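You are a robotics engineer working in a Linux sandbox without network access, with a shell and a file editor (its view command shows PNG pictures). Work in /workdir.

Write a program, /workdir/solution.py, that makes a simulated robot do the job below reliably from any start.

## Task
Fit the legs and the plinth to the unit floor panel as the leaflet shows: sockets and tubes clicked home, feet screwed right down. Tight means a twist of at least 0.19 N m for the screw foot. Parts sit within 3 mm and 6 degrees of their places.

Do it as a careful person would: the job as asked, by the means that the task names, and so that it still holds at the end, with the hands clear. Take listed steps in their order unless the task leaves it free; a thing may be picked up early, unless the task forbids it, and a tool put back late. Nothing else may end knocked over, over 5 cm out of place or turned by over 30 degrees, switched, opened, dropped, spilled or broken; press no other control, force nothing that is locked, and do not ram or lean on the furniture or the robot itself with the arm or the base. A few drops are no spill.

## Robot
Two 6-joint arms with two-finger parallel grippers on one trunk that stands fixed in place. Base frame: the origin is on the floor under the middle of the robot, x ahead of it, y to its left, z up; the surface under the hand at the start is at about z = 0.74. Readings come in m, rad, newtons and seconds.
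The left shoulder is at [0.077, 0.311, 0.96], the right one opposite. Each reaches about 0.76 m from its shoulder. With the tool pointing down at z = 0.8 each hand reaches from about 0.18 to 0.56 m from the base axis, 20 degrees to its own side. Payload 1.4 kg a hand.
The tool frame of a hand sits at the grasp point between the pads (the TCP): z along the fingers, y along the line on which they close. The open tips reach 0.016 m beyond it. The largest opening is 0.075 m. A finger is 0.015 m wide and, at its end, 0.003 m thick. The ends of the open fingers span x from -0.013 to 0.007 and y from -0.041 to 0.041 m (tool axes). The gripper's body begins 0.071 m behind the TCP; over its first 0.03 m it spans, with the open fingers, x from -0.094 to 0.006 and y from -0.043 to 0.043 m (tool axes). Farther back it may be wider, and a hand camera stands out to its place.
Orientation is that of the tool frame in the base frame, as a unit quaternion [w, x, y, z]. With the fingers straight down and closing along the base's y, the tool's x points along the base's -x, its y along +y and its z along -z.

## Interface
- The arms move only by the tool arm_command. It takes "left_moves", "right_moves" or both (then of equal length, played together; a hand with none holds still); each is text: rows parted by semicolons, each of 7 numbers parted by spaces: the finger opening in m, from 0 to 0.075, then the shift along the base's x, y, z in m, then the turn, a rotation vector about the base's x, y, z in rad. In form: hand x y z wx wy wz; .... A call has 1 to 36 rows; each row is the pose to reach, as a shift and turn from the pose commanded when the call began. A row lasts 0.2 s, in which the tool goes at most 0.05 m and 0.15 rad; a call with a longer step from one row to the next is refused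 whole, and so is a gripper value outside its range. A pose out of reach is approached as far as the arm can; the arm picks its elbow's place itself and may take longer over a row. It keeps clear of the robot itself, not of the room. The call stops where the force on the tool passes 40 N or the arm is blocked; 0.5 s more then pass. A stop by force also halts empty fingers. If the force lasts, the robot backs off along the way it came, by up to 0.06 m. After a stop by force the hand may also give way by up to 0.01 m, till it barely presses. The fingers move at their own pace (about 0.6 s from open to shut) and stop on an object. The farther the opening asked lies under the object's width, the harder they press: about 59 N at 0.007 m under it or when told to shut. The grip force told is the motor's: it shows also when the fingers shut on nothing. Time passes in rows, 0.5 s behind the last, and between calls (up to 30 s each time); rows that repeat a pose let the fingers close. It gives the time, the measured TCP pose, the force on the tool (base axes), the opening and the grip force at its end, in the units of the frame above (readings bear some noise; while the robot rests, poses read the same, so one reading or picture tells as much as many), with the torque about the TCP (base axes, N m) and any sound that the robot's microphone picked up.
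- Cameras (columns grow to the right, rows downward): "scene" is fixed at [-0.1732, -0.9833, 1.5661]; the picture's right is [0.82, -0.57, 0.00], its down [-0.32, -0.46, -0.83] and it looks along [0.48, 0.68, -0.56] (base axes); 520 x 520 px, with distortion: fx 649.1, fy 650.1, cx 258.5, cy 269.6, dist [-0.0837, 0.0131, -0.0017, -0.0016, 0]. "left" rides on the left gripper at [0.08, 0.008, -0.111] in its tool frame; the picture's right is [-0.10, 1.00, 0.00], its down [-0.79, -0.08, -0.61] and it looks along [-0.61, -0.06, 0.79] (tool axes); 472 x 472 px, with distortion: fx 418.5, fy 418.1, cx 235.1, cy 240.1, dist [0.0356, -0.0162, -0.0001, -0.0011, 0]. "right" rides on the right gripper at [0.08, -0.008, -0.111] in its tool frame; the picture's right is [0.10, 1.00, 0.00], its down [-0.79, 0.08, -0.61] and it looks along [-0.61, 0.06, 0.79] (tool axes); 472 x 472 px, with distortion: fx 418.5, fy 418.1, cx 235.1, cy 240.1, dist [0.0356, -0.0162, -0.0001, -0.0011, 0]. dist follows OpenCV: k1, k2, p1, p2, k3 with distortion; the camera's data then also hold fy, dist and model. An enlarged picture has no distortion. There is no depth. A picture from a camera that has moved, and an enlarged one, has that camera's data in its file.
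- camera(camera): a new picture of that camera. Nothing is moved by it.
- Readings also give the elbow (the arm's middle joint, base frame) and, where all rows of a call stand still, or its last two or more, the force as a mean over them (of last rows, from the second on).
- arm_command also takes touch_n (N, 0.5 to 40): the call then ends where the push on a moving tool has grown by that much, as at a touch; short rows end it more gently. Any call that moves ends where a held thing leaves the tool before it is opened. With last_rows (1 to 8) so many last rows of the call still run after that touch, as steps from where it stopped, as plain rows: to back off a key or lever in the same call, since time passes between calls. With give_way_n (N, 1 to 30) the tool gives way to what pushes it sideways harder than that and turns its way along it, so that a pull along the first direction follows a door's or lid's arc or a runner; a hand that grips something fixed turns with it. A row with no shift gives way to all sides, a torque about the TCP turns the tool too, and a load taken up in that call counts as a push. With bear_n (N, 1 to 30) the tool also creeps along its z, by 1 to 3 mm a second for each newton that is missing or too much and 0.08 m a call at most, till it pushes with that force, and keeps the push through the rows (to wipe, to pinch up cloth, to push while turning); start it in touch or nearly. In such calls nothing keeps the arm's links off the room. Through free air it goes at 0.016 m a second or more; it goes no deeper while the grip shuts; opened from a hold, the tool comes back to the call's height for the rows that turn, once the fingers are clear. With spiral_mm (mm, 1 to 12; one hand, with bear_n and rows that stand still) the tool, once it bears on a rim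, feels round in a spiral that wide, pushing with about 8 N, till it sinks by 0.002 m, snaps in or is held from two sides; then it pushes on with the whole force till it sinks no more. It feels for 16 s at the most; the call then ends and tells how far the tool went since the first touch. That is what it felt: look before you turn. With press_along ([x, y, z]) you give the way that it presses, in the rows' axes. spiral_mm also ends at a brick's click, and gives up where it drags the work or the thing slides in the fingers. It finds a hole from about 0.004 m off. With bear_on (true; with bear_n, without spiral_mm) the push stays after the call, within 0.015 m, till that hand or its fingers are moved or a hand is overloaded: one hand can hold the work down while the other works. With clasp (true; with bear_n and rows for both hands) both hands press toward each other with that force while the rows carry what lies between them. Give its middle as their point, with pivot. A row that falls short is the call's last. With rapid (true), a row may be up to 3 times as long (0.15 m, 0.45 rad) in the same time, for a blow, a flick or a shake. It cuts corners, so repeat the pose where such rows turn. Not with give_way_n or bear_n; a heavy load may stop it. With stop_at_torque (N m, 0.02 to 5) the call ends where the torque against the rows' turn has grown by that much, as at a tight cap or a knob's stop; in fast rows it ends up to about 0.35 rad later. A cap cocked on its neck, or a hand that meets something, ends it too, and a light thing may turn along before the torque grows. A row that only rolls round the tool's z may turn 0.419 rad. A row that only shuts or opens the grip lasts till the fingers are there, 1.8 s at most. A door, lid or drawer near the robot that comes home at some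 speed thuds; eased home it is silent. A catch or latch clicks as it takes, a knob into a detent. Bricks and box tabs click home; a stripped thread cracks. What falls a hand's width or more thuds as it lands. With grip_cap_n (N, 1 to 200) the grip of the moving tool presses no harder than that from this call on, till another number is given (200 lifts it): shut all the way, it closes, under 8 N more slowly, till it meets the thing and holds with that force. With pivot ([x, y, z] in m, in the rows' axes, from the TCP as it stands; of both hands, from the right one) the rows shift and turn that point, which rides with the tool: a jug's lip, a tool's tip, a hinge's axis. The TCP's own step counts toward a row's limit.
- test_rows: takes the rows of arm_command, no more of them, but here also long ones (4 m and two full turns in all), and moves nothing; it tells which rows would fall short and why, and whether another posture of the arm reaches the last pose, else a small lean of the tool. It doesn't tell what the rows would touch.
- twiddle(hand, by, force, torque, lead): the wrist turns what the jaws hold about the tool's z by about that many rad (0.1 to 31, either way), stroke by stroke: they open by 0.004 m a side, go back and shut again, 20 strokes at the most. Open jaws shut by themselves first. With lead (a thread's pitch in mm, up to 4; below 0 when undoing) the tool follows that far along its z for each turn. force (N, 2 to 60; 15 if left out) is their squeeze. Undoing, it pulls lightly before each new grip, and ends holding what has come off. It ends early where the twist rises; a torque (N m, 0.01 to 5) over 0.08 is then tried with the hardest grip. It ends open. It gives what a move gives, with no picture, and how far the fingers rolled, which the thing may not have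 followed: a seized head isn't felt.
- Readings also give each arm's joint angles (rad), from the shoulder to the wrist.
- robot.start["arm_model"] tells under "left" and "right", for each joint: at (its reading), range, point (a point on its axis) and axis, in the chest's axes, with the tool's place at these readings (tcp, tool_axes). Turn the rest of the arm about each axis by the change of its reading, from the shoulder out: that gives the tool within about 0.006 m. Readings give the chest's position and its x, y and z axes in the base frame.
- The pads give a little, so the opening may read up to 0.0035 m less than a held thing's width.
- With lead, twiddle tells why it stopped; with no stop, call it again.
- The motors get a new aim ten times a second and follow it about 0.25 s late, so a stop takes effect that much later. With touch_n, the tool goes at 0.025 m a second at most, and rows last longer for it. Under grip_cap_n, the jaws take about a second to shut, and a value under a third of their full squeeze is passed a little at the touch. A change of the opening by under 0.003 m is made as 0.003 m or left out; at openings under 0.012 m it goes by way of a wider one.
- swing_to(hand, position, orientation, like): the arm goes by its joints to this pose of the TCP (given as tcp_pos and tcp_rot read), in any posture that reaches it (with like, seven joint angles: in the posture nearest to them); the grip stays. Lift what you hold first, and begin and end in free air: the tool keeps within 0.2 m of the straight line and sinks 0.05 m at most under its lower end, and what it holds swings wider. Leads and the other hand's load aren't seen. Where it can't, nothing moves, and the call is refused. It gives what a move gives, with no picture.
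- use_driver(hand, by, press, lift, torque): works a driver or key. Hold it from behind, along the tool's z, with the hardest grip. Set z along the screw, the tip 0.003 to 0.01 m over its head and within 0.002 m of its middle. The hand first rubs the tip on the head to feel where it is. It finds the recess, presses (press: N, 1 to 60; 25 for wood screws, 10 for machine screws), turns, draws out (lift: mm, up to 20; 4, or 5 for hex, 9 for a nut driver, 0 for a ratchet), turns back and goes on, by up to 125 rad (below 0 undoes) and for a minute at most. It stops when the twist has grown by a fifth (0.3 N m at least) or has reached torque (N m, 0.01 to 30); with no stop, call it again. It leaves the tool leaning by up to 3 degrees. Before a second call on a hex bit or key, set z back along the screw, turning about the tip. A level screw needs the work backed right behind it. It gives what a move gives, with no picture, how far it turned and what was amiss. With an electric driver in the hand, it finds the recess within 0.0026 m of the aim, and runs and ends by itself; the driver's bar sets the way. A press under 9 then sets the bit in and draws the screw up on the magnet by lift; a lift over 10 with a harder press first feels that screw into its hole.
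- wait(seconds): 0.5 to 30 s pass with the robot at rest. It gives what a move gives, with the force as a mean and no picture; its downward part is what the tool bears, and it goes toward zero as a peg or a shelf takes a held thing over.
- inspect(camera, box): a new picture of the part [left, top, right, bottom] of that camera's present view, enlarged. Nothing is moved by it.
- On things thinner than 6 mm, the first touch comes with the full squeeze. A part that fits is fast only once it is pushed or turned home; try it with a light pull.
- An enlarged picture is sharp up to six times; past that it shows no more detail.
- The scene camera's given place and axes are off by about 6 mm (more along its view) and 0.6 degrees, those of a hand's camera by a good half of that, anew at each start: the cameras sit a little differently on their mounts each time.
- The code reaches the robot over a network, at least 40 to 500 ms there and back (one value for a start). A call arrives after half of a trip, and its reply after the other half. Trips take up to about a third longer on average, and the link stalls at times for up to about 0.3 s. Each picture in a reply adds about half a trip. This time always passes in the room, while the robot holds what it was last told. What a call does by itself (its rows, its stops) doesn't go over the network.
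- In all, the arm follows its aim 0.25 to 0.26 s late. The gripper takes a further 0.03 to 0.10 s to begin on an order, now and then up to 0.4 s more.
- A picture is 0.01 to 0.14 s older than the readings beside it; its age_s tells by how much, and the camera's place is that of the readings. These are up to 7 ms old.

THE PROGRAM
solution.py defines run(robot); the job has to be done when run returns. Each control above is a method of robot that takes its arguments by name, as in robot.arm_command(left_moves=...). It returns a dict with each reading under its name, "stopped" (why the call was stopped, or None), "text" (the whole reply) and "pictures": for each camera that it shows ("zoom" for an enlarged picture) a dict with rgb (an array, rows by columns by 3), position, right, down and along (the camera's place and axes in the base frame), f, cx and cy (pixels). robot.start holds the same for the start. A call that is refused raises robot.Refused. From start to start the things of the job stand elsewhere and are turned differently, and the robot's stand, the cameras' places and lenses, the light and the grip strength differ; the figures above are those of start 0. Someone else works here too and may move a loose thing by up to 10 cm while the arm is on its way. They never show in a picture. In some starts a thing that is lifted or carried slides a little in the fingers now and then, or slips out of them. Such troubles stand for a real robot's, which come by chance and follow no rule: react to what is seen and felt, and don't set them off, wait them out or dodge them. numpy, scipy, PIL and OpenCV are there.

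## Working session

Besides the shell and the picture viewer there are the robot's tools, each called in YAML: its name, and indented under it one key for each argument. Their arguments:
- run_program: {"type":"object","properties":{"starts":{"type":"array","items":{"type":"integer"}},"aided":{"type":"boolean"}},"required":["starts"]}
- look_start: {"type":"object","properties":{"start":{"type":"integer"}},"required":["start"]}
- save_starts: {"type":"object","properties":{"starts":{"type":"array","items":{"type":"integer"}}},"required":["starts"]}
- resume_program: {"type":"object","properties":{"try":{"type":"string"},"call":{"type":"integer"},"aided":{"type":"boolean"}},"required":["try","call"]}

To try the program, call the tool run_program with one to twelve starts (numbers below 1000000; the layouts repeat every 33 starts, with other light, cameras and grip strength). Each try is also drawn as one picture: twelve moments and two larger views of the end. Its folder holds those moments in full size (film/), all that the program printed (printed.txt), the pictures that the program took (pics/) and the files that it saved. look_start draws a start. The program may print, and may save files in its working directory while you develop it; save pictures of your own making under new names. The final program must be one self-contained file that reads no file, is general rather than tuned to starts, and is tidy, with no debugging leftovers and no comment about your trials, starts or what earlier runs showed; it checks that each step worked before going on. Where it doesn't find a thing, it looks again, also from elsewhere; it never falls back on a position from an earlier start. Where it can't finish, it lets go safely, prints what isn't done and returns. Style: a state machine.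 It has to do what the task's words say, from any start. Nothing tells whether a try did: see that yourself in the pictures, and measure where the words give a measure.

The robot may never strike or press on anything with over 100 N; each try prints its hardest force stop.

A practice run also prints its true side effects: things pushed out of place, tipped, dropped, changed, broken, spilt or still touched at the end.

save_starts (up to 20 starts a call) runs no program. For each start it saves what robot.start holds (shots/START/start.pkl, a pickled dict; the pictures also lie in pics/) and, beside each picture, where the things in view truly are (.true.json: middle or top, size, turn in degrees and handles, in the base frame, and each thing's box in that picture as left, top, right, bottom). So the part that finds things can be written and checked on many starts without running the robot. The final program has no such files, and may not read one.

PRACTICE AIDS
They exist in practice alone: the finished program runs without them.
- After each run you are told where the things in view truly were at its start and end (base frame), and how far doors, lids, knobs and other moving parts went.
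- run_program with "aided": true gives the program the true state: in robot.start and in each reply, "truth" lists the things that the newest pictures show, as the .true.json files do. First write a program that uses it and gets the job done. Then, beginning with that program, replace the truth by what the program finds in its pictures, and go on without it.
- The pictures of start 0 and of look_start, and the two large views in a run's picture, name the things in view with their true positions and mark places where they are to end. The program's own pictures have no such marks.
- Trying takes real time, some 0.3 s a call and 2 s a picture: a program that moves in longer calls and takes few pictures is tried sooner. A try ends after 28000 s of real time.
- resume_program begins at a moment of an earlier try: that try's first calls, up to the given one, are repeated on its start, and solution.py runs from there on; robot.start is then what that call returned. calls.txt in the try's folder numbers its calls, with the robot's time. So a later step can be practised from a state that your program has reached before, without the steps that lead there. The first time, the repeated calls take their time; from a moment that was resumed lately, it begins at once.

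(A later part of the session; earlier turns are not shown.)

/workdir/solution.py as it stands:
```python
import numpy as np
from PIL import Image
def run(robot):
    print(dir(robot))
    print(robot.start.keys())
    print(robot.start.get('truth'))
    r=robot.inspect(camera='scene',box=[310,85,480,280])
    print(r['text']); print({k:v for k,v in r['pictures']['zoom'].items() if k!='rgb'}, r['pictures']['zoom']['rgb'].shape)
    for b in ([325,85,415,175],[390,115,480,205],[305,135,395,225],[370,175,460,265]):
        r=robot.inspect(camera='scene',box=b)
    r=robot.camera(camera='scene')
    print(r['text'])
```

View /tmp/a.png

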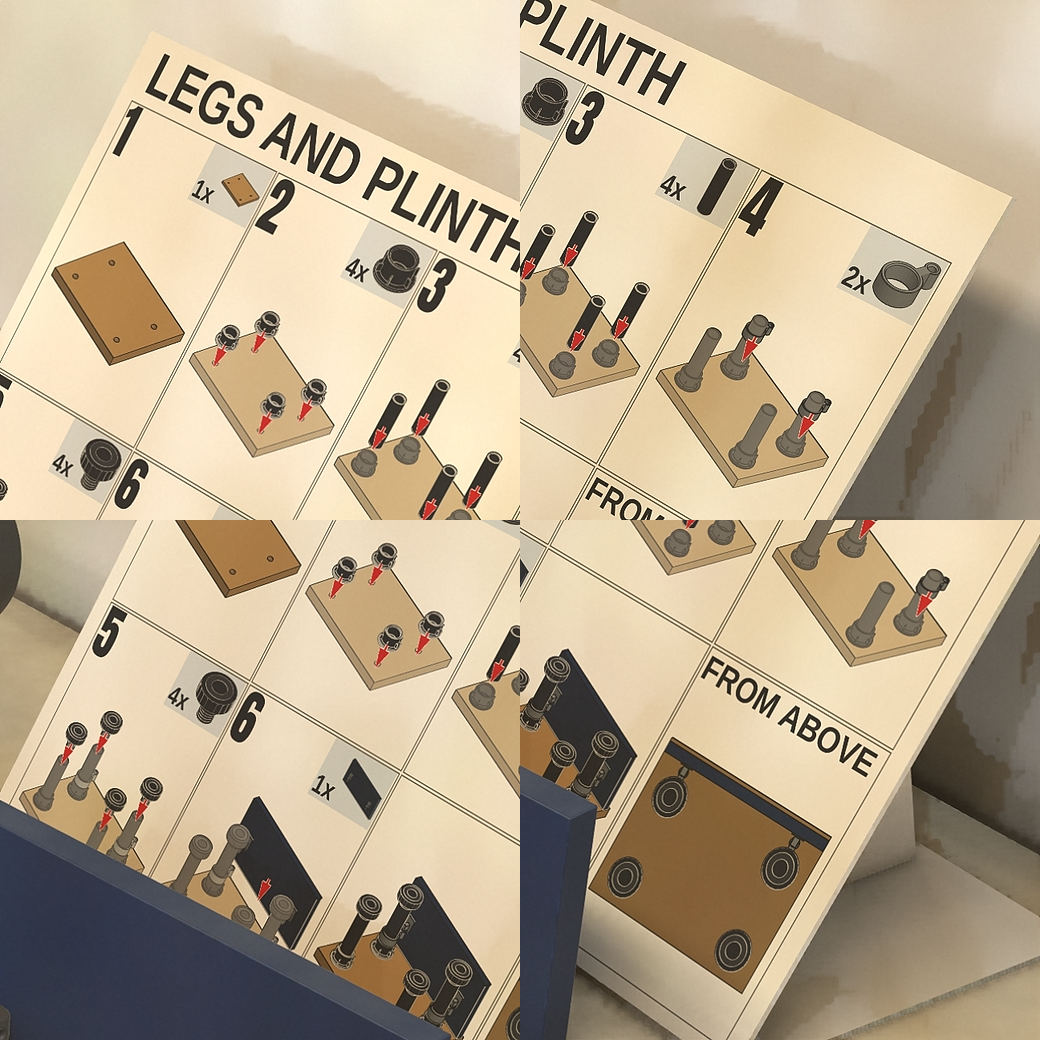

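```bash
cd /workdir; python3 -c "
from PIL import Image
import pickle
for k in range(2):
  im=Image.new('RGB',(520*4,400*3))
  for i in range(10):
    s=k*10+i
    d=pickle.load(open(f'shots/{s}/start.pkl','rb'))
    im.paste(Image.fromarray(d['pictures']['scene']['rgb']).crop((0,80,520,480)),((i%4)*520,(i//4)*400))
    p=d['pictures']['scene']; print(s,p['position'],p['along'],p['f'],d['left_tcp_pos'],d['right_tcp_pos'],d['pictures']['left']['f'],d['pictures']['right']['f'],d['pictures']['left']['rgb'].shape, d['chest position'])
  im.save(f'/tmp/m{k}.png')
"
python3 - <<'EOF'
import json,glob
for s in range(6,20):
    seen={}
    for c in ('scene','left','right'):
        for t in json.load(open(f'/workdir/shots/{s}/pics/000_{c}.true.json'))['things']:
            seen[(t['name'],tuple(t['centre']))]=t
    print('--- start',s)
    out={}
    for k in sorted(seen):
        t=seen[k]; out.setdefault(t['name']+str(t['size']),[]).append(f"({t['centre'][0]:.2f},{t['centre'][1]:.2f},{t['centre'][2]:.3f}|{t['yaw']:.0f},{t['tilt']})")
    for k,v in out.items(): print('  ',k,' '.join(v))
EOF
```

```text
0 [-0.1732 -0.9833  1.5661] [ 0.4757  0.6777 -0.5608] 649.1 [0.3301, 0.5147, 0.9567] [0.3441, -0.1904, 0.9563] 418.5 418.5 (472, 472, 3) [-0.0001, 0.0, 0.96]
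1 [-0.1018 -1.1353  1.5726] [ 0.465   0.7023 -0.539 ] 649.1 [0.2803, 0.4346, 0.9568] [0.3302, -0.2141, 0.956] 418.5 418.5 (472, 472, 3) [0.0001, -0.0001, 0.9601]
2 [-0.2527 -1.715   2.0212] [ 0.313   0.7931 -0.5224] 649.1 [0.297, 0.2625, 1.0271] [0.269, -0.0497, 0.9564] 418.5 418.5 (472, 472, 3) [-0.0001, -0.0, 0.96]
3 [0.2283 0.4487 1.7124] [ 0.2116 -0.4643 -0.86  ] 400.5 [0.3191, 0.0935, 0.9585] [0.337, -0.2025, 0.9569] 418.5 418.5 (472, 472, 3) [-0.0001, -0.0001, 0.9601]
4 [0.1914 0.5404 1.7166] [ 0.2775 -0.4003 -0.8734] 439.7 [0.349, 0.1841, 0.956] [0.3387, -0.4989, 0.9581] 418.5 418.5 (472, 472, 3) [0.0001, 0.0, 0.96]
5 [ 0.1136 -0.6882  1.5854] [ 0.3597  0.4646 -0.8092] 512.7 [0.2697, 0.0443, 0.9588] [0.3085, -0.2467, 0.9767] 418.5 418.5 (472, 472, 3) [0.0, -0.0, 0.96]
6 [ 0.069  -0.721   1.4211] [ 0.3878  0.6636 -0.6397] 473.6 [0.3438, 0.1953, 0.9564] [0.2632, -0.08, 0.9955] 418.5 418.5 (472, 472, 3) [-0.0, -0.0, 0.9599]
7 [-0.0103 -0.4949  1.6588] [ 0.4167  0.4288 -0.8015] 486.9 [0.3034, 0.1329, 0.9575] [0.321, -0.528, 0.9565] 418.5 418.5 (472, 472, 3) [0.0002, -0.0, 0.96]
8 [ 0.1867 -0.7823  1.5237] [ 0.3232  0.6223 -0.713 ] 445.7 [0.2655, 0.0662, 0.9852] [0.3524, -0.2398, 0.9836] 418.5 418.5 (472, 472, 3) [-0.0001, -0.0, 0.9601]
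9 [ 0.0486 -0.7793  1.5219] [ 0.4194  0.511  -0.7503] 482.7 [0.2689, 0.0534, 0.9571] [0.3243, -0.2267, 1.0001] 418.5 418.5 (472, 472, 3) [-0.0001, 0.0001, 0.96]
10 [-0.145  -0.7366  1.8808] [ 0.4435  0.4432 -0.779 ] 636.6 [0.3154, 0.1023, 0.9563] [0.331, -0.2125, 0.9816] 418.5 418.5 (472, 472, 3) [0.0001, -0.0001, 0.9598]
11 [-0.0112 -0.8444  1.423 ] [ 0.4771  0.5811 -0.6594] 492.0 [0.2709, 0.0373, 0.9588] [0.3278, -0.2899, 0.9563] 418.5 418.5 (472, 472, 3) [-0.0, 0.0, 0.96]
12 [ 0.3237 -0.7033  1.6236] [ 0.1595  0.5744 -0.8029] 494.8 [0.3084, 0.1212, 0.9579] [0.3009, -0.1398, 0.9955] 418.5 418.5 (472, 472, 3) [0.0, -0.0002, 0.9601]
13 [ 0.0726 -0.7135  1.5132] [ 0.3926  0.5473 -0.7392] 467.5 [0.3206, 0.0805, 0.9597] [0.2851, -0.1738, 1.004] 418.5 418.5 (472, 472, 3) [-0.0002, -0.0001, 0.96]
14 [ 0.3715 -0.4551  1.6413] [ 0.1081  0.5658 -0.8175] 460.5 [0.2033, 0.5205, 0.9786] [0.2684, -0.0235, 0.9577] 418.5 418.5 (472, 472, 3) [-0.0, -0.0, 0.96]
15 [ 0.1775 -0.7884  1.5001] [ 0.3379  0.6372 -0.6927] 503.3 [0.3158, 0.1002, 0.9576] [0.2866, -0.168, 1.0217] 418.5 418.5 (472, 472, 3) [-0.0, 0.0002, 0.96]
16 [ 0.3238 -0.7615  1.5313] [ 0.1607  0.6538 -0.7394] 508.2 [0.3201, 0.0857, 0.9578] [0.2753, -0.1883, 1.0216] 418.5 418.5 (472, 472, 3) [-0.0, -0.0, 0.96]
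17 [ 0.2787 -0.3197  1.8547] [ 0.1734  0.2659 -0.9483] 439.2 [0.2661, 0.0487, 0.9596] [0.3202, -0.2314, 0.9872] 418.5 418.5 (472, 472, 3) [-0.0001, 0.0001, 0.9599]
18 [-0.2197 -1.3785  1.9248] [ 0.3728  0.6654 -0.6468] 649.1 [0.3003, 0.3916, 0.9558] [0.3119, -0.3168, 1.0115] 418.5 418.5 (472, 472, 3) [0.0001, -0.0, 0.9599]
19 [0.1823 0.5764 1.6151] [ 0.2922 -0.5435 -0.7869] 443.6 [0.2784, 0.4373, 0.9547] [0.3427, -0.1951, 0.957] 418.5 418.5 (472, 472, 3) [-0.0002, 0.0, 0.9599]
--- start 6
   leg socket[0.056, 0.056, 0.036] (0.42,-0.20,0.768|-88,0) (0.42,0.31,0.768|-89,0) (0.42,-0.29,0.768|-88,0) (0.42,0.22,0.768|-89,0)
   leg tube[0.032, 0.032, 0.1] (0.31,-0.14,0.790|-96,0) (0.32,-0.27,0.756|115,90) (0.33,0.23,0.756|89,90) (0.40,0.42,0.756|153,90)
   plinth clip[0.042, 0.065, 0.016] (0.28,0.19,0.748|163,0) (0.33,-0.44,0.748|165,0)
   screw foot[0.055, 0.055, 0.04] (0.29,0.41,0.760|85,0) (0.47,-0.37,0.760|5,0) (0.65,-0.22,0.760|-12,0) (0.66,0.30,0.760|-39,0)
   short navy plinth[0.3, 0.031, 0.12] (0.66,0.01,0.805|-97,0)
   unit floor panel[0.3, 0.23, 0.018] (0.46,0.02,0.749|-90,0)
--- start 7
   leg parts holder[0.16, 0.16, 0.022] (0.42,0.25,0.751|-89,0) (0.48,-0.25,0.751|-92,0)
   leg socket[0.056, 0.056, 0.036] (0.37,0.35,0.759|160,29) (0.38,0.21,0.768|-89,0) (0.43,-0.29,0.768|-92,0)
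   leg tube[0.032, 0.032, 0.1] (0.27,0.14,0.756|69,90) (0.28,-0.19,0.756|-89,90) (0.29,0.33,0.756|87,90) (0.33,-0.29,0.756|-94,90)
   plinth clip[0.042, 0.065, 0.016] (0.35,0.47,0.748|56,0) (0.45,-0.44,0.748|84,0)
   screw foot[0.055, 0.055, 0.04] (0.36,-0.48,0.760|-18,0) (0.62,-0.23,0.760|21,0) (0.65,0.25,0.760|104,0)
   short navy plinth[0.3, 0.031, 0.12] (0.64,-0.01,0.805|-95,0)
   unit floor panel[0.3, 0.23, 0.018] (0.45,0.00,0.749|-90,0)
--- start 8
   leg socket[0.056, 0.056, 0.036] (0.48,-0.47,0.759|95,29) (0.49,0.22,0.768|-89,0) (0.49,0.13,0.768|-89,0) (0.50,-0.32,0.768|-94,0)
   leg tube[0.032, 0.032, 0.1] (0.34,0.12,0.756|-33,90) (0.34,-0.19,0.756|-98,90) (0.38,0.23,0.756|139,90) (0.39,-0.45,0.756|1,90)
   plinth clip[0.042, 0.065, 0.016] (0.38,-0.53,0.748|26,0) (0.69,0.25,0.748|-26,0)
   screw foot[0.055, 0.055, 0.04] (0.35,-0.37,0.760|-3,0) (0.50,-0.55,0.760|28,0) (0.58,0.35,0.760|-72,0) (0.74,0.11,0.760|-58,0)
   short navy plinth[0.3, 0.031, 0.12] (0.66,-0.10,0.805|-90,0)
   unit floor panel[0.3, 0.23, 0.018] (0.51,-0.10,0.749|-89,0)
--- start 9
   leg socket[0.056, 0.056, 0.036] (0.38,-0.36,0.760|72,31) (0.42,0.07,0.768|-94,0) (0.42,0.16,0.768|-94,0) (0.45,-0.45,0.768|-84,0)
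   leg tube[0.032, 0.032, 0.1] (0.28,-0.03,0.756|109,90) (0.29,-0.58,0.756|22,90) (0.31,0.12,0.790|-113,0) (0.32,-0.45,0.756|-41,90)
   plinth clip[0.042, 0.065, 0.016] (0.30,0.25,0.748|-4,0) (0.54,-0.57,0.748|62,0)
   screw foot[0.055, 0.055, 0.04] (0.40,0.29,0.760|140,0) (0.52,0.25,0.760|-104,0) (0.63,-0.39,0.760|-121,0) (0.63,-0.49,0.760|19,0)
   short navy plinth[0.3, 0.031, 0.12] (0.64,-0.13,0.805|-99,0)
   unit floor panel[0.3, 0.23, 0.018] (0.46,-0.14,0.749|-89,0)
--- start 10
   leg socket[0.056, 0.056, 0.036] (0.41,-0.30,0.768|-82,0) (0.42,-0.39,0.768|-82,0) (0.43,0.17,0.768|-90,0) (0.46,0.32,0.759|52,29)
   leg tube[0.032, 0.032, 0.1] (0.27,-0.35,0.756|130,90) (0.28,-0.24,0.756|-167,90) (0.31,0.17,0.756|2,90) (0.34,0.27,0.756|-116,90)
   plinth clip[0.042, 0.065, 0.016] (0.35,0.36,0.748|85,0) (0.39,-0.51,0.748|-60,0)
   screw foot[0.055, 0.055, 0.04] (0.52,0.17,0.766|-90,0) (0.57,-0.48,0.760|93,0) (0.67,-0.23,0.760|-155,0) (0.69,0.22,0.760|-139,0)
   short navy plinth[0.3, 0.031, 0.12] (0.65,-0.02,0.805|-106,0)
   unit floor panel[0.3, 0.23, 0.018] (0.41,-0.04,0.749|-92,0)
--- start 11
   leg socket[0.056, 0.056, 0.036] (0.35,-0.59,0.758|156,0) (0.43,-0.37,0.768|-90,0) (0.43,0.07,0.768|-90,0) (0.46,0.29,0.758|-60,0)
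   leg tube[0.032, 0.032, 0.1] (0.29,-0.42,0.756|-66,90) (0.29,0.07,0.790|-104,0) (0.30,0.17,0.756|139,90) (0.35,-0.40,0.790|-96,0)
   plinth clip[0.042, 0.065, 0.016] (0.26,-0.59,0.748|156,0) (0.33,0.28,0.748|-173,0)
   screw foot[0.055, 0.055, 0.04] (0.36,0.15,0.760|-46,59) (0.59,-0.36,0.760|19,59) (0.62,0.07,0.760|124,0) (0.66,-0.51,0.760|-165,0)
   short navy plinth[0.3, 0.031, 0.12] (0.65,-0.17,0.805|-90,0)
   unit floor panel[0.3, 0.23, 0.018] (0.41,-0.16,0.749|-91,0)
--- start 12
   leg parts holder[0.16, 0.16, 0.022] (0.53,-0.32,0.751|-90,0) (0.54,0.21,0.751|-90,0)
   leg socket[0.056, 0.056, 0.036] (0.38,-0.43,0.758|-111,0) (0.48,-0.27,0.768|-90,0) (0.49,0.17,0.768|-90,0) (0.49,0.26,0.768|-90,0)
   leg tube[0.032, 0.032, 0.1] (0.37,0.15,0.756|124,90) (0.38,0.23,0.756|134,90) (0.39,-0.33,0.790|-79,0) (0.39,-0.24,0.756|-125,90)
   plinth clip[0.042, 0.065, 0.016] (0.50,-0.48,0.748|151,0)
   screw foot[0.055, 0.055, 0.04] (0.57,-0.27,0.766|-90,0) (0.68,-0.32,0.760|20,0) (0.74,0.13,0.760|101,0)
   short navy plinth[0.3, 0.031, 0.12] (0.67,-0.07,0.805|-89,0)
   unit floor panel[0.3, 0.23, 0.018] (0.46,-0.04,0.749|-6,0)
--- start 13
   leg parts holder[0.16, 0.16, 0.022] (0.46,-0.35,0.751|-93,0) (0.47,0.17,0.751|-90,0)
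   leg socket[0.056, 0.056, 0.036] (0.41,-0.39,0.768|-93,0) (0.41,-0.30,0.768|-93,0) (0.43,0.12,0.768|-90,0)
   leg tube[0.032, 0.032, 0.1] (0.28,-0.35,0.756|38,90) (0.30,-0.51,0.756|-133,90) (0.34,0.20,0.790|-113,0) (0.35,0.10,0.756|-42,90)
   plinth clip[0.042, 0.065, 0.016] (0.28,0.19,0.748|1,0) (0.42,-0.52,0.748|-103,0)
   screw foot[0.055, 0.055, 0.04] (0.51,-0.52,0.760|3,0) (0.60,-0.34,0.760|-162,0) (0.62,0.11,0.760|14,0)
   short navy plinth[0.3, 0.031, 0.12] (0.65,-0.10,0.805|-80,0)
   unit floor panel[0.3, 0.23, 0.018] (0.45,-0.10,0.749|-90,0)
--- start 14
   leg socket[0.056, 0.056, 0.036] (0.40,-0.05,0.768|-87,0) (0.40,-0.14,0.768|-87,0) (0.43,0.62,0.758|36,0) (0.50,0.41,0.768|14,0)
   leg tube[0.032, 0.032, 0.1] (0.28,-0.05,0.756|79,90) (0.28,0.05,0.756|96,90) (0.29,0.47,0.790|-78,0) (0.31,0.40,0.790|-78,0)
   plinth clip[0.042, 0.065, 0.016] (0.34,0.67,0.748|50,0) (0.40,-0.23,0.748|161,0)
   screw foot[0.055, 0.055, 0.04] (0.56,-0.21,0.760|145,0) (0.58,0.59,0.760|-72,0) (0.62,0.46,0.760|100,0) (0.66,-0.09,0.760|-125,0)
   short navy plinth[0.3, 0.031, 0.12] (0.65,0.14,0.805|-96,0)
   unit floor panel[0.3, 0.23, 0.018] (0.45,0.20,0.749|-90,0)
--- start 15
   leg parts holder[0.16, 0.16, 0.022] (0.53,0.17,0.751|-90,0)
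   leg socket[0.056, 0.056, 0.036] (0.43,0.11,0.759|4,29) (0.48,-0.41,0.768|-90,0) (0.48,-0.32,0.768|-90,0) (0.50,0.29,0.758|89,0)
   leg tube[0.032, 0.032, 0.1] (0.32,-0.17,0.756|83,90) (0.34,-0.33,0.756|120,90) (0.35,0.11,0.756|38,90) (0.41,0.25,0.756|71,90)
   plinth clip[0.042, 0.065, 0.016] (0.47,-0.52,0.748|94,0)
   screw foot[0.055, 0.055, 0.04] (0.39,-0.44,0.760|-84,0) (0.60,0.32,0.760|-165,0) (0.68,0.15,0.760|148,0) (0.68,-0.42,0.760|61,0)
   short navy plinth[0.3, 0.031, 0.12] (0.76,-0.09,0.800|-86,0)
   unit floor panel[0.3, 0.23, 0.018] (0.49,-0.10,0.749|-90,0)
--- start 16
   leg socket[0.056, 0.056, 0.036] (0.34,-0.40,0.758|5,0) (0.41,0.26,0.768|-89,0) (0.41,0.17,0.768|-89,0) (0.44,-0.26,0.768|-90,0)
   leg tube[0.032, 0.032, 0.1] (0.28,-0.18,0.756|48,90) (0.28,0.20,0.756|17,90) (0.29,-0.30,0.790|-104,0) (0.38,0.35,0.756|173,90)
   plinth clip[0.042, 0.065, 0.016] (0.51,0.38,0.748|-52,0) (0.61,-0.46,0.748|8,0)
   screw foot[0.055, 0.055, 0.04] (0.46,-0.46,0.760|107,0) (0.50,0.26,0.766|-89,0) (0.66,0.13,0.760|-164,0) (0.68,-0.29,0.760|-147,0)
   short navy plinth[0.3, 0.031, 0.12] (0.64,-0.09,0.805|-106,0)
   unit floor panel[0.3, 0.23, 0.018] (0.45,-0.05,0.749|-90,0)
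--- start 17
   leg parts holder[0.16, 0.16, 0.022] (0.44,-0.34,0.751|-93,0)
   leg socket[0.056, 0.056, 0.036] (0.39,-0.38,0.768|-93,0) (0.40,-0.30,0.768|-93,0) (0.43,0.17,0.768|-90,0) (0.44,0.37,0.758|-68,0)
   leg tube[0.032, 0.032, 0.1] (0.28,0.23,0.756|164,90) (0.29,-0.15,0.756|-63,90) (0.31,-0.33,0.756|-103,90) (0.33,0.16,0.756|-7,90)
   plinth clip[0.042, 0.065, 0.016] (0.40,-0.50,0.748|57,0)
   screw foot[0.055, 0.055, 0.04] (0.54,-0.49,0.760|-32,0) (0.56,0.38,0.760|-67,0) (0.57,-0.37,0.760|-76,0) (0.62,0.14,0.760|122,0)
   short navy plinth[0.3, 0.031, 0.12] (0.62,-0.14,0.805|-90,0)
   unit floor panel[0.3, 0.23, 0.018] (0.45,-0.07,0.749|-88,0)
--- start 18
   leg parts holder[0.16, 0.16, 0.022] (0.42,-0.41,0.751|-90,0)
   leg socket[0.056, 0.056, 0.036] (0.34,-0.51,0.759|-21,29) (0.38,-0.37,0.768|-90,0) (0.38,0.07,0.768|-90,0) (0.38,0.16,0.768|-90,0)
   leg tube[0.032, 0.032, 0.1] (0.24,0.02,0.756|121,90) (0.24,-0.29,0.756|76,90) (0.26,-0.41,0.756|-44,90) (0.27,0.14,0.756|63,90)
   plinth clip[0.042, 0.065, 0.016] (0.25,-0.57,0.748|32,0) (0.45,0.26,0.748|-130,0)
   screw foot[0.055, 0.055, 0.04] (0.47,0.07,0.766|-90,0) (0.57,-0.54,0.760|58,0) (0.60,-0.38,0.760|100,0)
   short navy plinth[0.3, 0.031, 0.12] (0.59,-0.13,0.805|-81,0)
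   unit floor panel[0.3, 0.23, 0.018] (0.40,-0.15,0.749|-90,0)
--- start 19
   leg parts holder[0.16, 0.16, 0.022] (0.58,-0.30,0.751|-91,0)
   leg socket[0.056, 0.056, 0.036] (0.53,0.17,0.768|-90,0) (0.54,-0.50,0.758|61,0) (0.54,-0.25,0.768|-91,0) (0.54,0.31,0.759|-170,30)
   leg tube[0.032, 0.032, 0.1] (0.39,-0.21,0.756|93,90) (0.40,0.24,0.756|71,90) (0.41,-0.37,0.756|69,90) (0.44,0.14,0.790|169,0)
   plinth clip[0.042, 0.065, 0.016] (0.56,0.40,0.748|74,0)
   screw foot[0.055, 0.055, 0.04] (0.38,-0.03,0.760|-74,0) (0.45,-0.26,0.760|80,0) (0.75,0.23,0.760|138,0) (0.79,-0.30,0.760|-13,0)
   short navy plinth[0.3, 0.031, 0.12] (0.71,-0.04,0.805|-85,0)
   unit floor panel[0.3, 0.23, 0.018] (0.55,-0.05,0.749|-90,0)
```

View /tmp/m0.png

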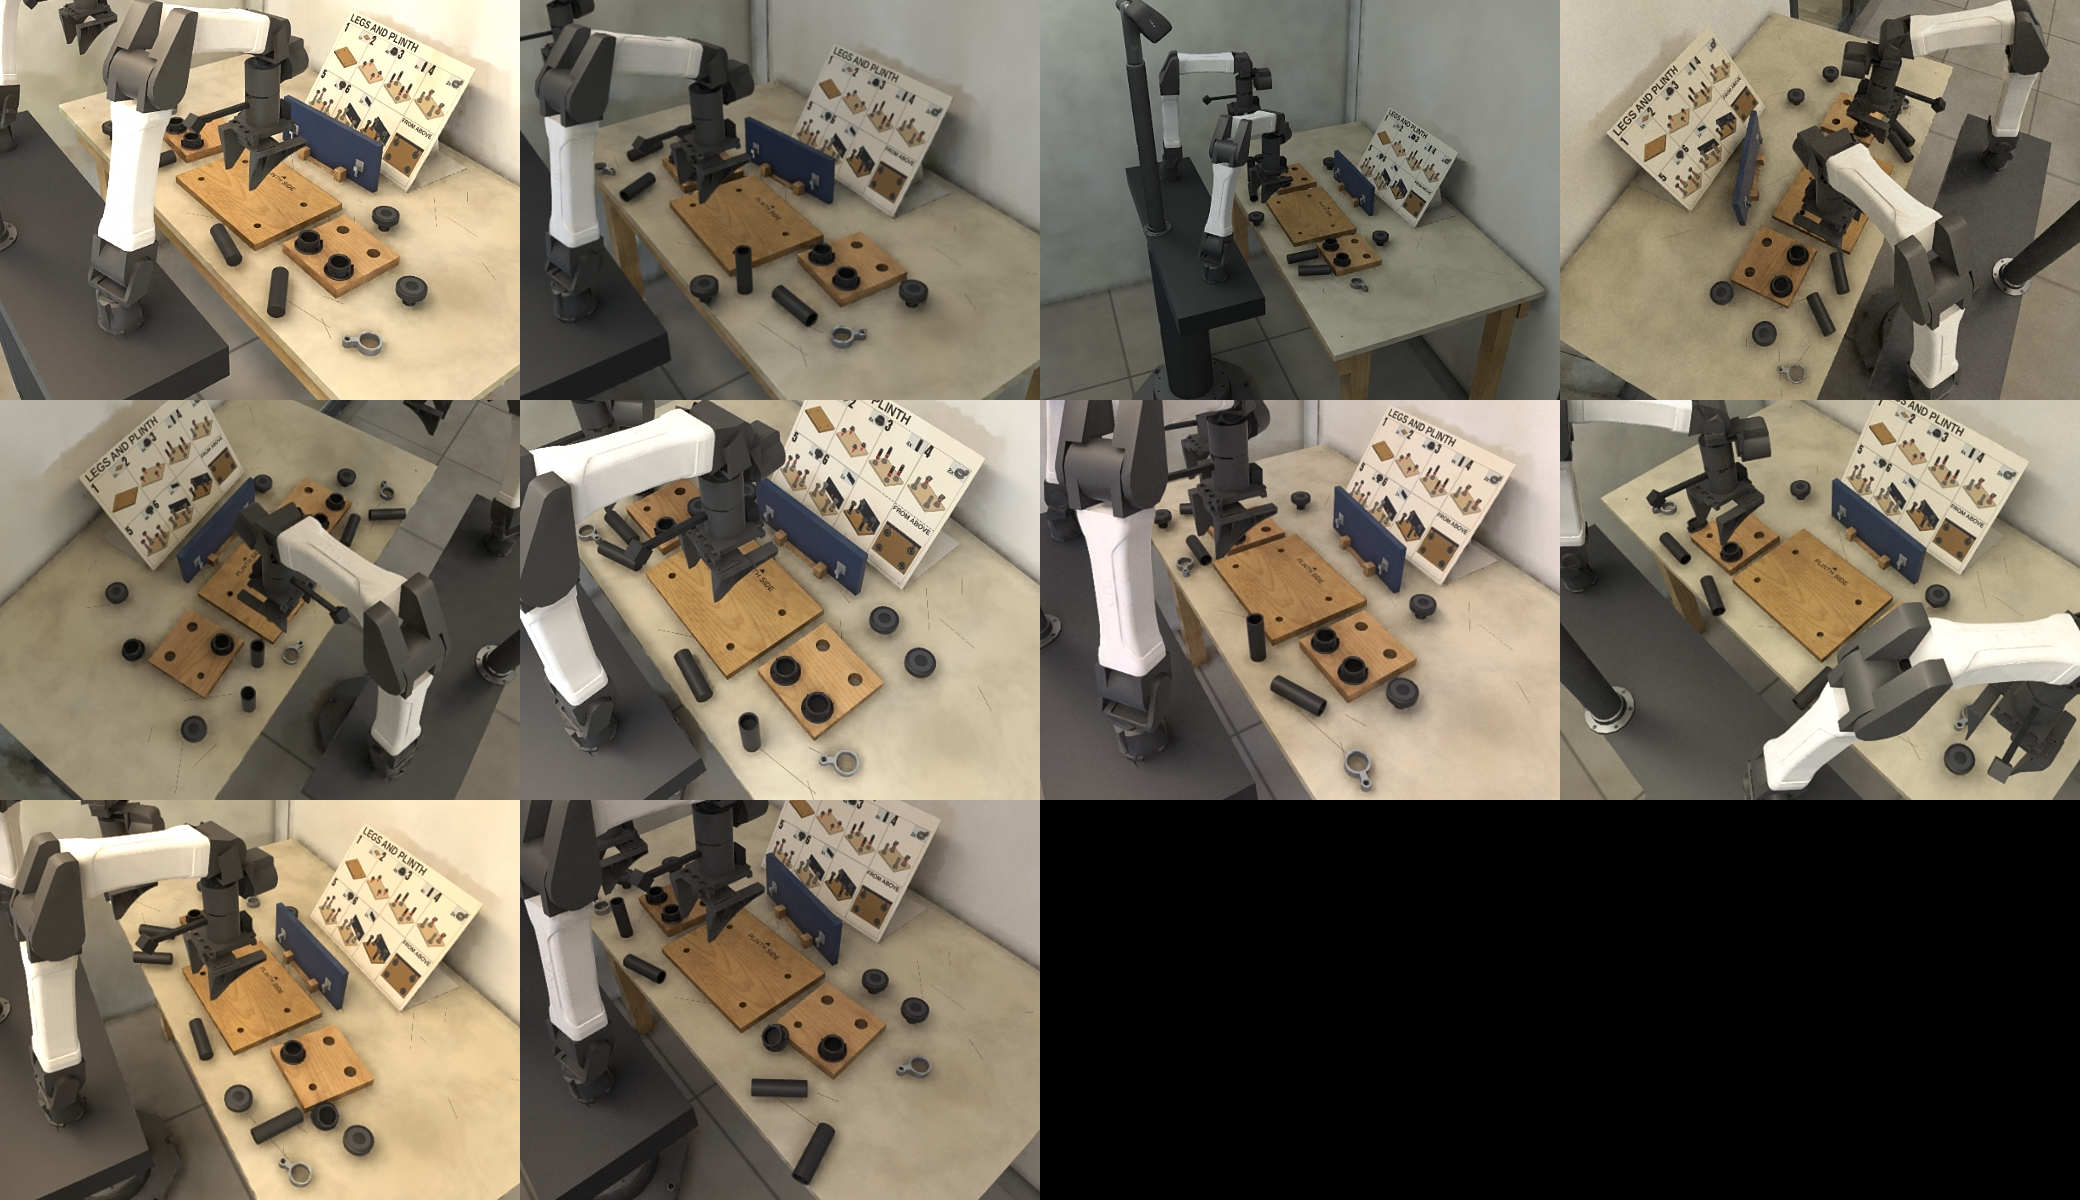

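View /tmp/m1.png

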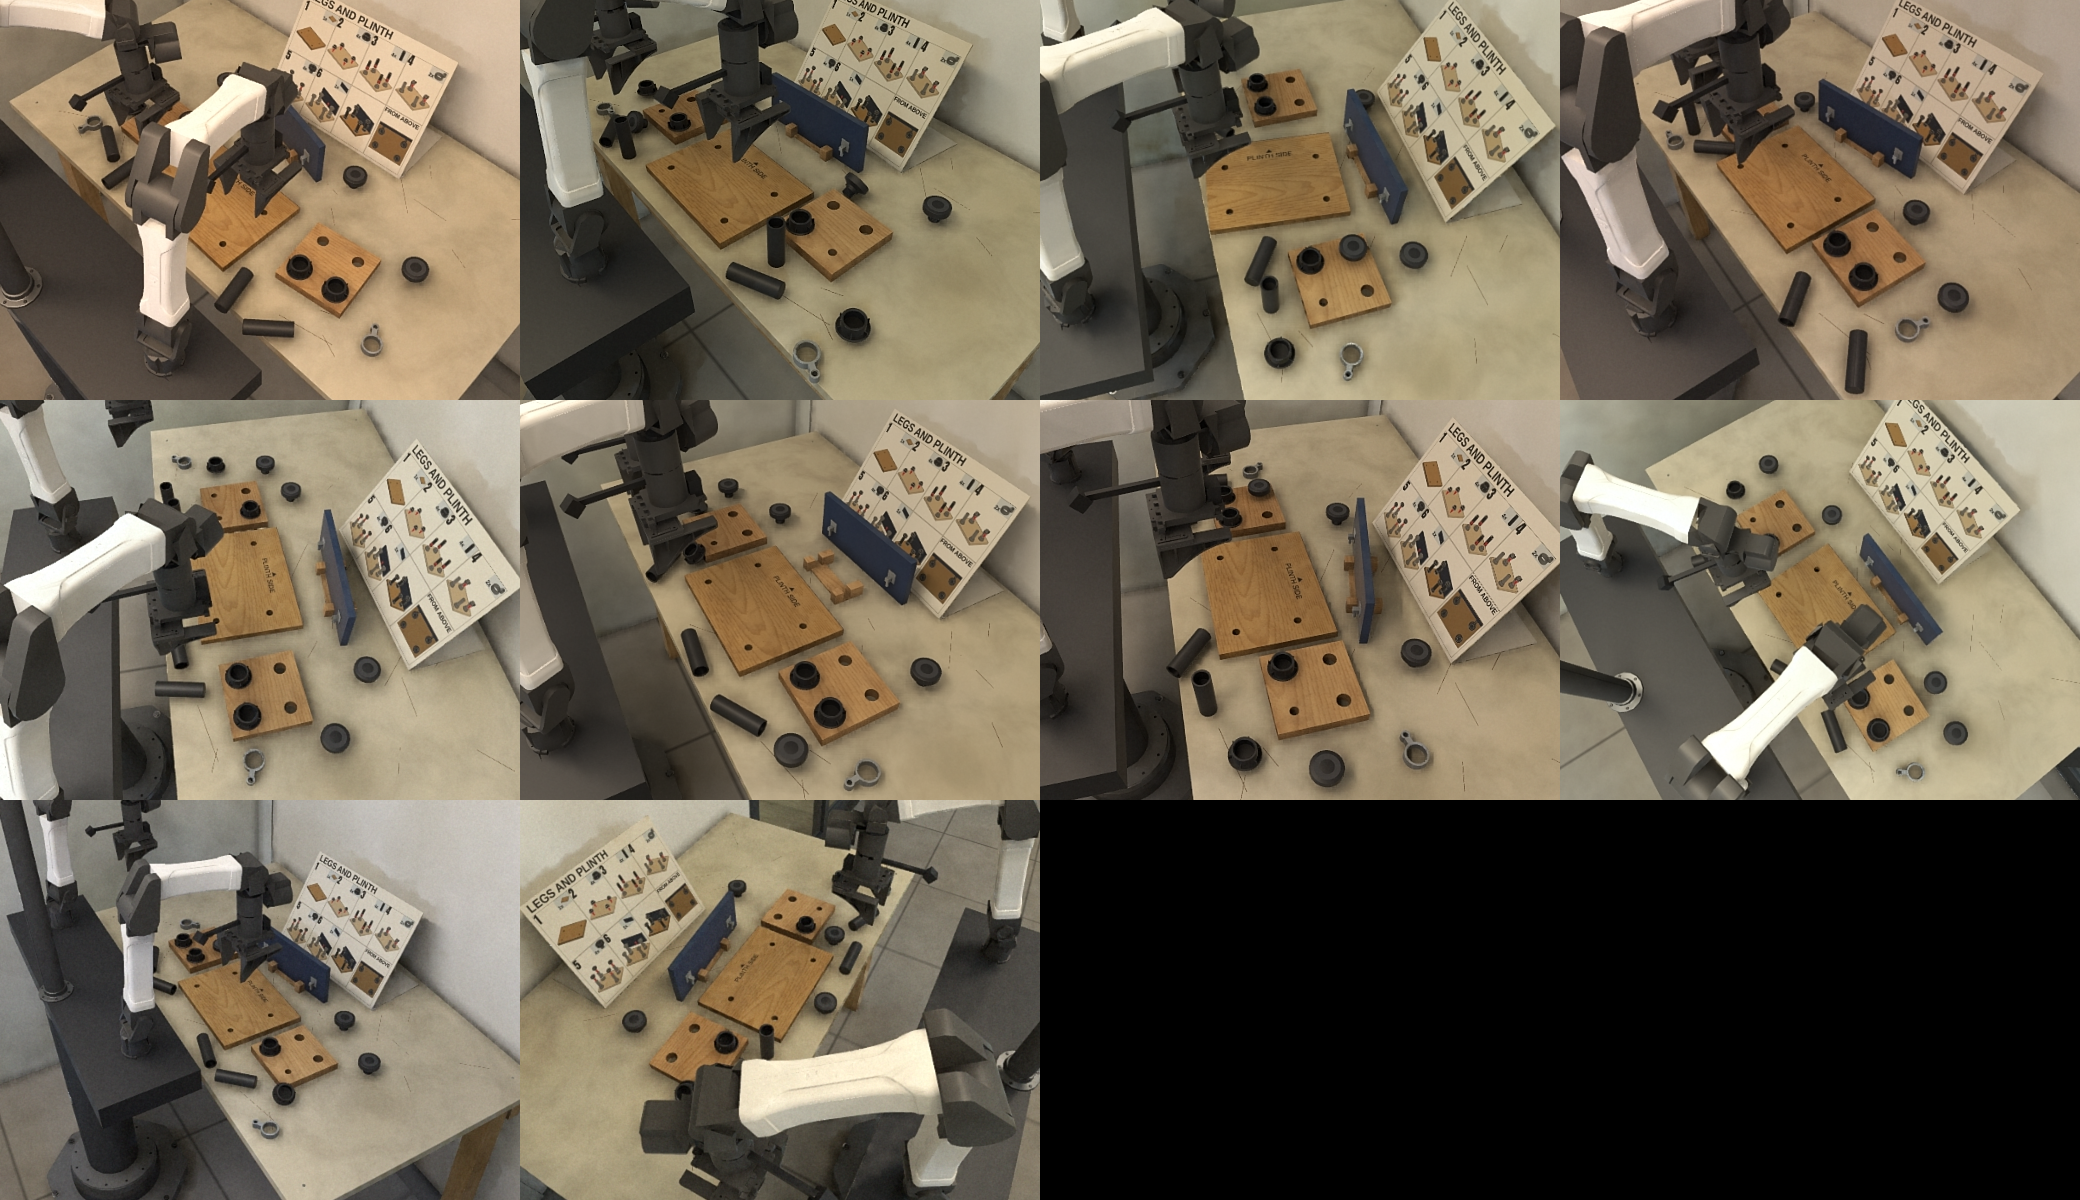

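```bash
mkdir -p /workdir/dev; cd /workdir/dev; cat > kin0.py <<'EOF'
import numpy as np, pickle
from scipy.spatial.transform import Rotation as Rot
class Arm:
    def __init__(s,m,chest=np.array([0,0,0.96])):
        s.at=np.array(m['at']); s.rng=np.array(m['range']); s.pt=np.array(m['point'])+chest; s.ax=np.array(m['axis'],float)
        s.idx=[i for i in range(7) if np.linalg.norm(s.ax[i])>0.5]
        for i in s.idx: s.ax[i]/=np.linalg.norm(s.ax[i])
        s.p0=np.array(m['tcp'])+chest; s.R0=Rot.from_matrix(np.array(m['tool_axes']).T).as_matrix()
    def fk(s,q):
        R=np.eye(3);t=np.zeros(3);P=[];A=[]
        for i in s.idx:
            P.append(R@s.pt[i]+t);A.append(R@s.ax[i])
            Ri=Rot.from_rotvec(s.ax[i]*(q[i]-s.at[i])).as_matrix()
            t=t+R@(s.pt[i]-Ri@s.pt[i]);R=R@Ri
        return R@s.p0+t,R@s.R0,np.array(P),np.array(A)
if __name__=='__main__':
    np.set_printoptions(precision=4,suppress=True)
    for st in (0,1,5):
      d=pickle.load(open(f'../shots/{st}/start.pkl','rb'))
      for h in ('left','right'):
        a=Arm(d['arm_model'][h])
        p,R,P,A=a.fk(a.at); print(h,p,d[h+'_tcp_pos'],Rot.from_matrix(R).as_quat(),d[h+'_tcp_rot'])
        p,R,P,A=a.fk(np.array([0,0,0,np.pi/2,0,np.pi/2,0]))
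        print(p);print(R);print(np.c_[P,A])
EOF
python3 kin0.py
```

```text
left [0.3301 0.5147 0.9567] [0.3301, 0.5147, 0.9567] [-0.0089  0.9999  0.0078  0.0013] [0.002, -0.009, 1.0, 0.008]
[0.5653 0.3001 1.24  ]
[[ 0.     -0.0001  1.    ]
 [ 0.0001  1.      0.0001]
 [-1.      0.0001  0.    ]]
[[ 0.06    0.3     0.9191  0.      0.     -1.    ]
 [ 0.08    0.2999  0.96   -0.0001  1.      0.    ]
 [ 0.08    0.3     1.224  -0.0001  1.     -0.    ]
 [ 0.325   0.3     1.284  -0.0001  1.     -0.    ]
 [ 0.399   0.3001  1.3235  0.     -0.0001  1.    ]
 [ 0.4343  0.3     1.284  -1.     -0.0001 -0.    ]]
right [ 0.3442 -0.1902  0.9563] [0.3441, -0.1904, 0.9563] [-0.0051  1.      0.0061 -0.0025] [-0.003, -0.005, 1.0, 0.006]
[ 0.5653 -0.3     1.2401]
[[ 0.0001 -0.      1.    ]
 [ 0.0001  1.      0.    ]
 [-1.      0.0001  0.0001]]
[[ 0.06   -0.3     0.9191  0.      0.      1.    ]
 [ 0.08   -0.3     0.96   -0.      1.      0.    ]
 [ 0.0799 -0.3     1.224  -0.      1.     -0.    ]
 [ 0.325  -0.3     1.2841 -0.      1.     -0.    ]
 [ 0.399  -0.3     1.3236  0.      0.     -1.    ]
 [ 0.4343 -0.3     1.2841  1.      0.0001  0.0001]]
left [0.2801 0.4346 0.9566] [0.2803, 0.4346, 0.9568] [-0.0068  0.9999  0.0029 -0.0071] [-0.007, -0.007, 1.0, 0.002]
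[0.5652 0.3    1.2401]
[[ 0.0001 -0.0002  1.    ]
 [-0.      1.      0.0002]
 [-1.     -0.      0.0001]]
[[ 0.06    0.3     0.9191  0.      0.     -1.    ]
 [ 0.08    0.3     0.96   -0.0001  1.      0.    ]
 [ 0.08    0.3     1.224  -0.0001  1.     -0.    ]
 [ 0.325   0.3     1.284  -0.0001  1.     -0.    ]
 [ 0.399   0.3     1.3235 -0.0001 -0.0001  1.    ]
 [ 0.4343  0.3     1.284  -1.     -0.0002 -0.0001]]
right [ 0.3303 -0.2139  0.9559] [0.3302, -0.2141, 0.956] [-0.0026  1.      0.0064 -0.0019] [-0.002, -0.003, 1.0, 0.006]
[ 0.5653 -0.3     1.2401]
[[ 0.      0.0001  1.    ]
 [-0.      1.     -0.0001]
 [-1.     -0.      0.    ]]
[[ 0.06   -0.3     0.9191  0.      0.      1.    ]
 [ 0.08   -0.3     0.96   -0.0001  1.      0.    ]
 [ 0.08   -0.3     1.224  -0.0001  1.     -0.    ]
 [ 0.325  -0.2999  1.284  -0.0001  1.     -0.    ]
 [ 0.399  -0.3     1.3235  0.      0.     -1.    ]
 [ 0.4343 -0.3     1.2841  1.     -0.0001  0.0001]]
left [0.2696 0.0443 0.9588] [0.2697, 0.0443, 0.9588] [ 0.0088  0.9999 -0.      0.0056] [0.005, 0.009, 1.0, 0.0]
[0.5653 0.2999 1.2399]
[[-0.0001  0.0001  1.    ]
 [-0.      1.     -0.0001]
 [-1.     -0.     -0.0001]]
[[ 0.06    0.3     0.9191  0.      0.     -1.    ]
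 [ 0.08    0.3     0.96    0.      1.      0.    ]
 [ 0.08    0.2999  1.224   0.      1.      0.    ]
 [ 0.325   0.3     1.284   0.      1.      0.    ]
 [ 0.399   0.3     1.3235  0.     -0.      1.    ]
 [ 0.4343  0.3     1.2839 -1.      0.0001  0.0001]]
right [ 0.3086 -0.2467  0.9768] [0.3085, -0.2467, 0.9767] [-0.0036  1.      0.0057  0.0016] [0.002, -0.004, 1.0, 0.005]
[ 0.5653 -0.3     1.2399]
[[-0.0001  0.0001  1.    ]
 [-0.      1.     -0.0001]
 [-1.     -0.     -0.0001]]
[[ 0.06   -0.3     0.9191  0.      0.      1.    ]
 [ 0.08   -0.3     0.96    0.      1.      0.    ]
 [ 0.08   -0.3     1.224   0.      1.     -0.    ]
 [ 0.325  -0.2999  1.284   0.      1.     -0.    ]
 [ 0.399  -0.3     1.3235 -0.0001  0.     -1.    ]
 [ 0.4343 -0.3     1.284   1.     -0.     -0.0001]]
```

```bash
cd /workdir/dev; cat > base.py <<'EOF'
import numpy as np, pickle, time, os
from scipy.spatial.transform import Rotation as Rot
np.set_printoptions(precision=4,suppress=True,linewidth=160)
def quatR(q): return Rot.from_quat([q[1],q[2],q[3],q[0]]).as_matrix()
def rv(v): return Rot.from_rotvec(v).as_matrix()
def logR(R): return Rot.from_matrix(R).as_rotvec()
DOWN=np.diag([-1.,1,-1])
def tool(yaw=0,tilt=0,roll=0):
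    return rv([0,0,np.radians(yaw)])@rv([0,-np.radians(tilt),0])@DOWN@rv([0,0,np.radians(roll)])
class Rec:
    def __init__(s,robot):
        s.r=robot; s.log=[('start',{},s.strip(robot.start))]; s.last=robot.start; s.grip={'left':0.075,'right':0.075}
    def strip(s,r):
        d={k:v for k,v in r.items() if k!='pictures'}
        d['pictures']={c:{a:b for a,b in p.items() if a!='rgb'} for c,p in r.get('pictures',{}).items()}
        return d
    def call(s,name,**kw):
        t=time.time(); r=getattr(s.r,name)(**kw); s.log.append((name,kw,s.strip(r)))
        s.log[-1][2]['real']=time.time()-t
        if 'left_tcp_pos' in r or 'right_tcp_pos' in r: s.last={**s.last,**r}
        return r
    def save(s): pickle.dump(s.log,open('log.pkl','wb'))
    def pose(s,h): return np.array(s.last[h+'_tcp_pos']),quatR(s.last[h+'_tcp_rot'])
    def rel(s,h,dp,w=(0,0,0),grip=None,step=0.04,hold=1,n=None,**kw):
        if grip is not None: s.grip[h]=grip
        dp=np.array(dp,float);w=np.array(w,float)
        n=n or max(1,int(np.ceil(max(np.linalg.norm(dp)/step,np.linalg.norm(w)/0.14))))
        rows=[np.r_[s.grip[h],dp*f,w*f] for f in list(np.arange(1,n+1)/n)+[1]*hold]
        return s.call('arm_command',**{h+'_moves':'; '.join(' '.join(f'{x:.5f}' for x in r) for r in rows)},**kw)
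    def go(s,h,p,R,**kw):
        p0,R0=s.pose(h); r=s.rel(h,np.array(p)-p0,logR(R@R0.T),**kw)
        p1,R1=s.pose(h); print(len(s.log)-1,'go',h,np.array(p),'err',(p1-p)*1000,np.degrees(logR(R1@R.T)),'F',r.get(h+'_force'),r['stopped'],list(r['pictures']),round(s.log[-1][2]['real'],2))
        return r
EOF
cat > e1.py <<'EOF'
def run(robot):
    b=Rec(robot); print(os.getcwd(), os.path.exists('/workdir/dev/base.py'), os.cpu_count())
    try:
        r=b.go('right',[0.40,-0.10,0.95],tool(20,0)); print(r['text']); print(r.keys())
        r=b.call('camera',camera='right'); print(r['text'],r.keys(),b.log[-1][2]['real'])
        for p,R in [([0.42,-0.05,0.92],tool(0,0)),([0.42,-0.02,0.86],tool(0,0)),([0.45,-0.05,0.90],tool(40,10)),([0.45,-0.10,0.90],tool(70,0)),([0.52,-0.05,0.90],tool(20,20)),
                    ([0.44,-0.28,0.85],tool(0,0)),([0.455,-0.28,0.82],tool(0,30)),([0.50,-0.42,0.86],tool(0,10)),([0.50,-0.44,0.80],tool(0,35)),([0.45,-0.44,0.86],tool(0,0)),([0.39,-0.47,0.80],tool(0,0)),([0.34,-0.30,0.85],tool(0,0)),([0.33,-0.33,0.80],tool(50,0))]:
            b.go('right',p,R); b.call('camera',camera='right')
        b.call('camera',camera='scene')
    finally: b.save()
EOF
cat base.py e1.py > ../solution.py
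```

```text
(no output)
```

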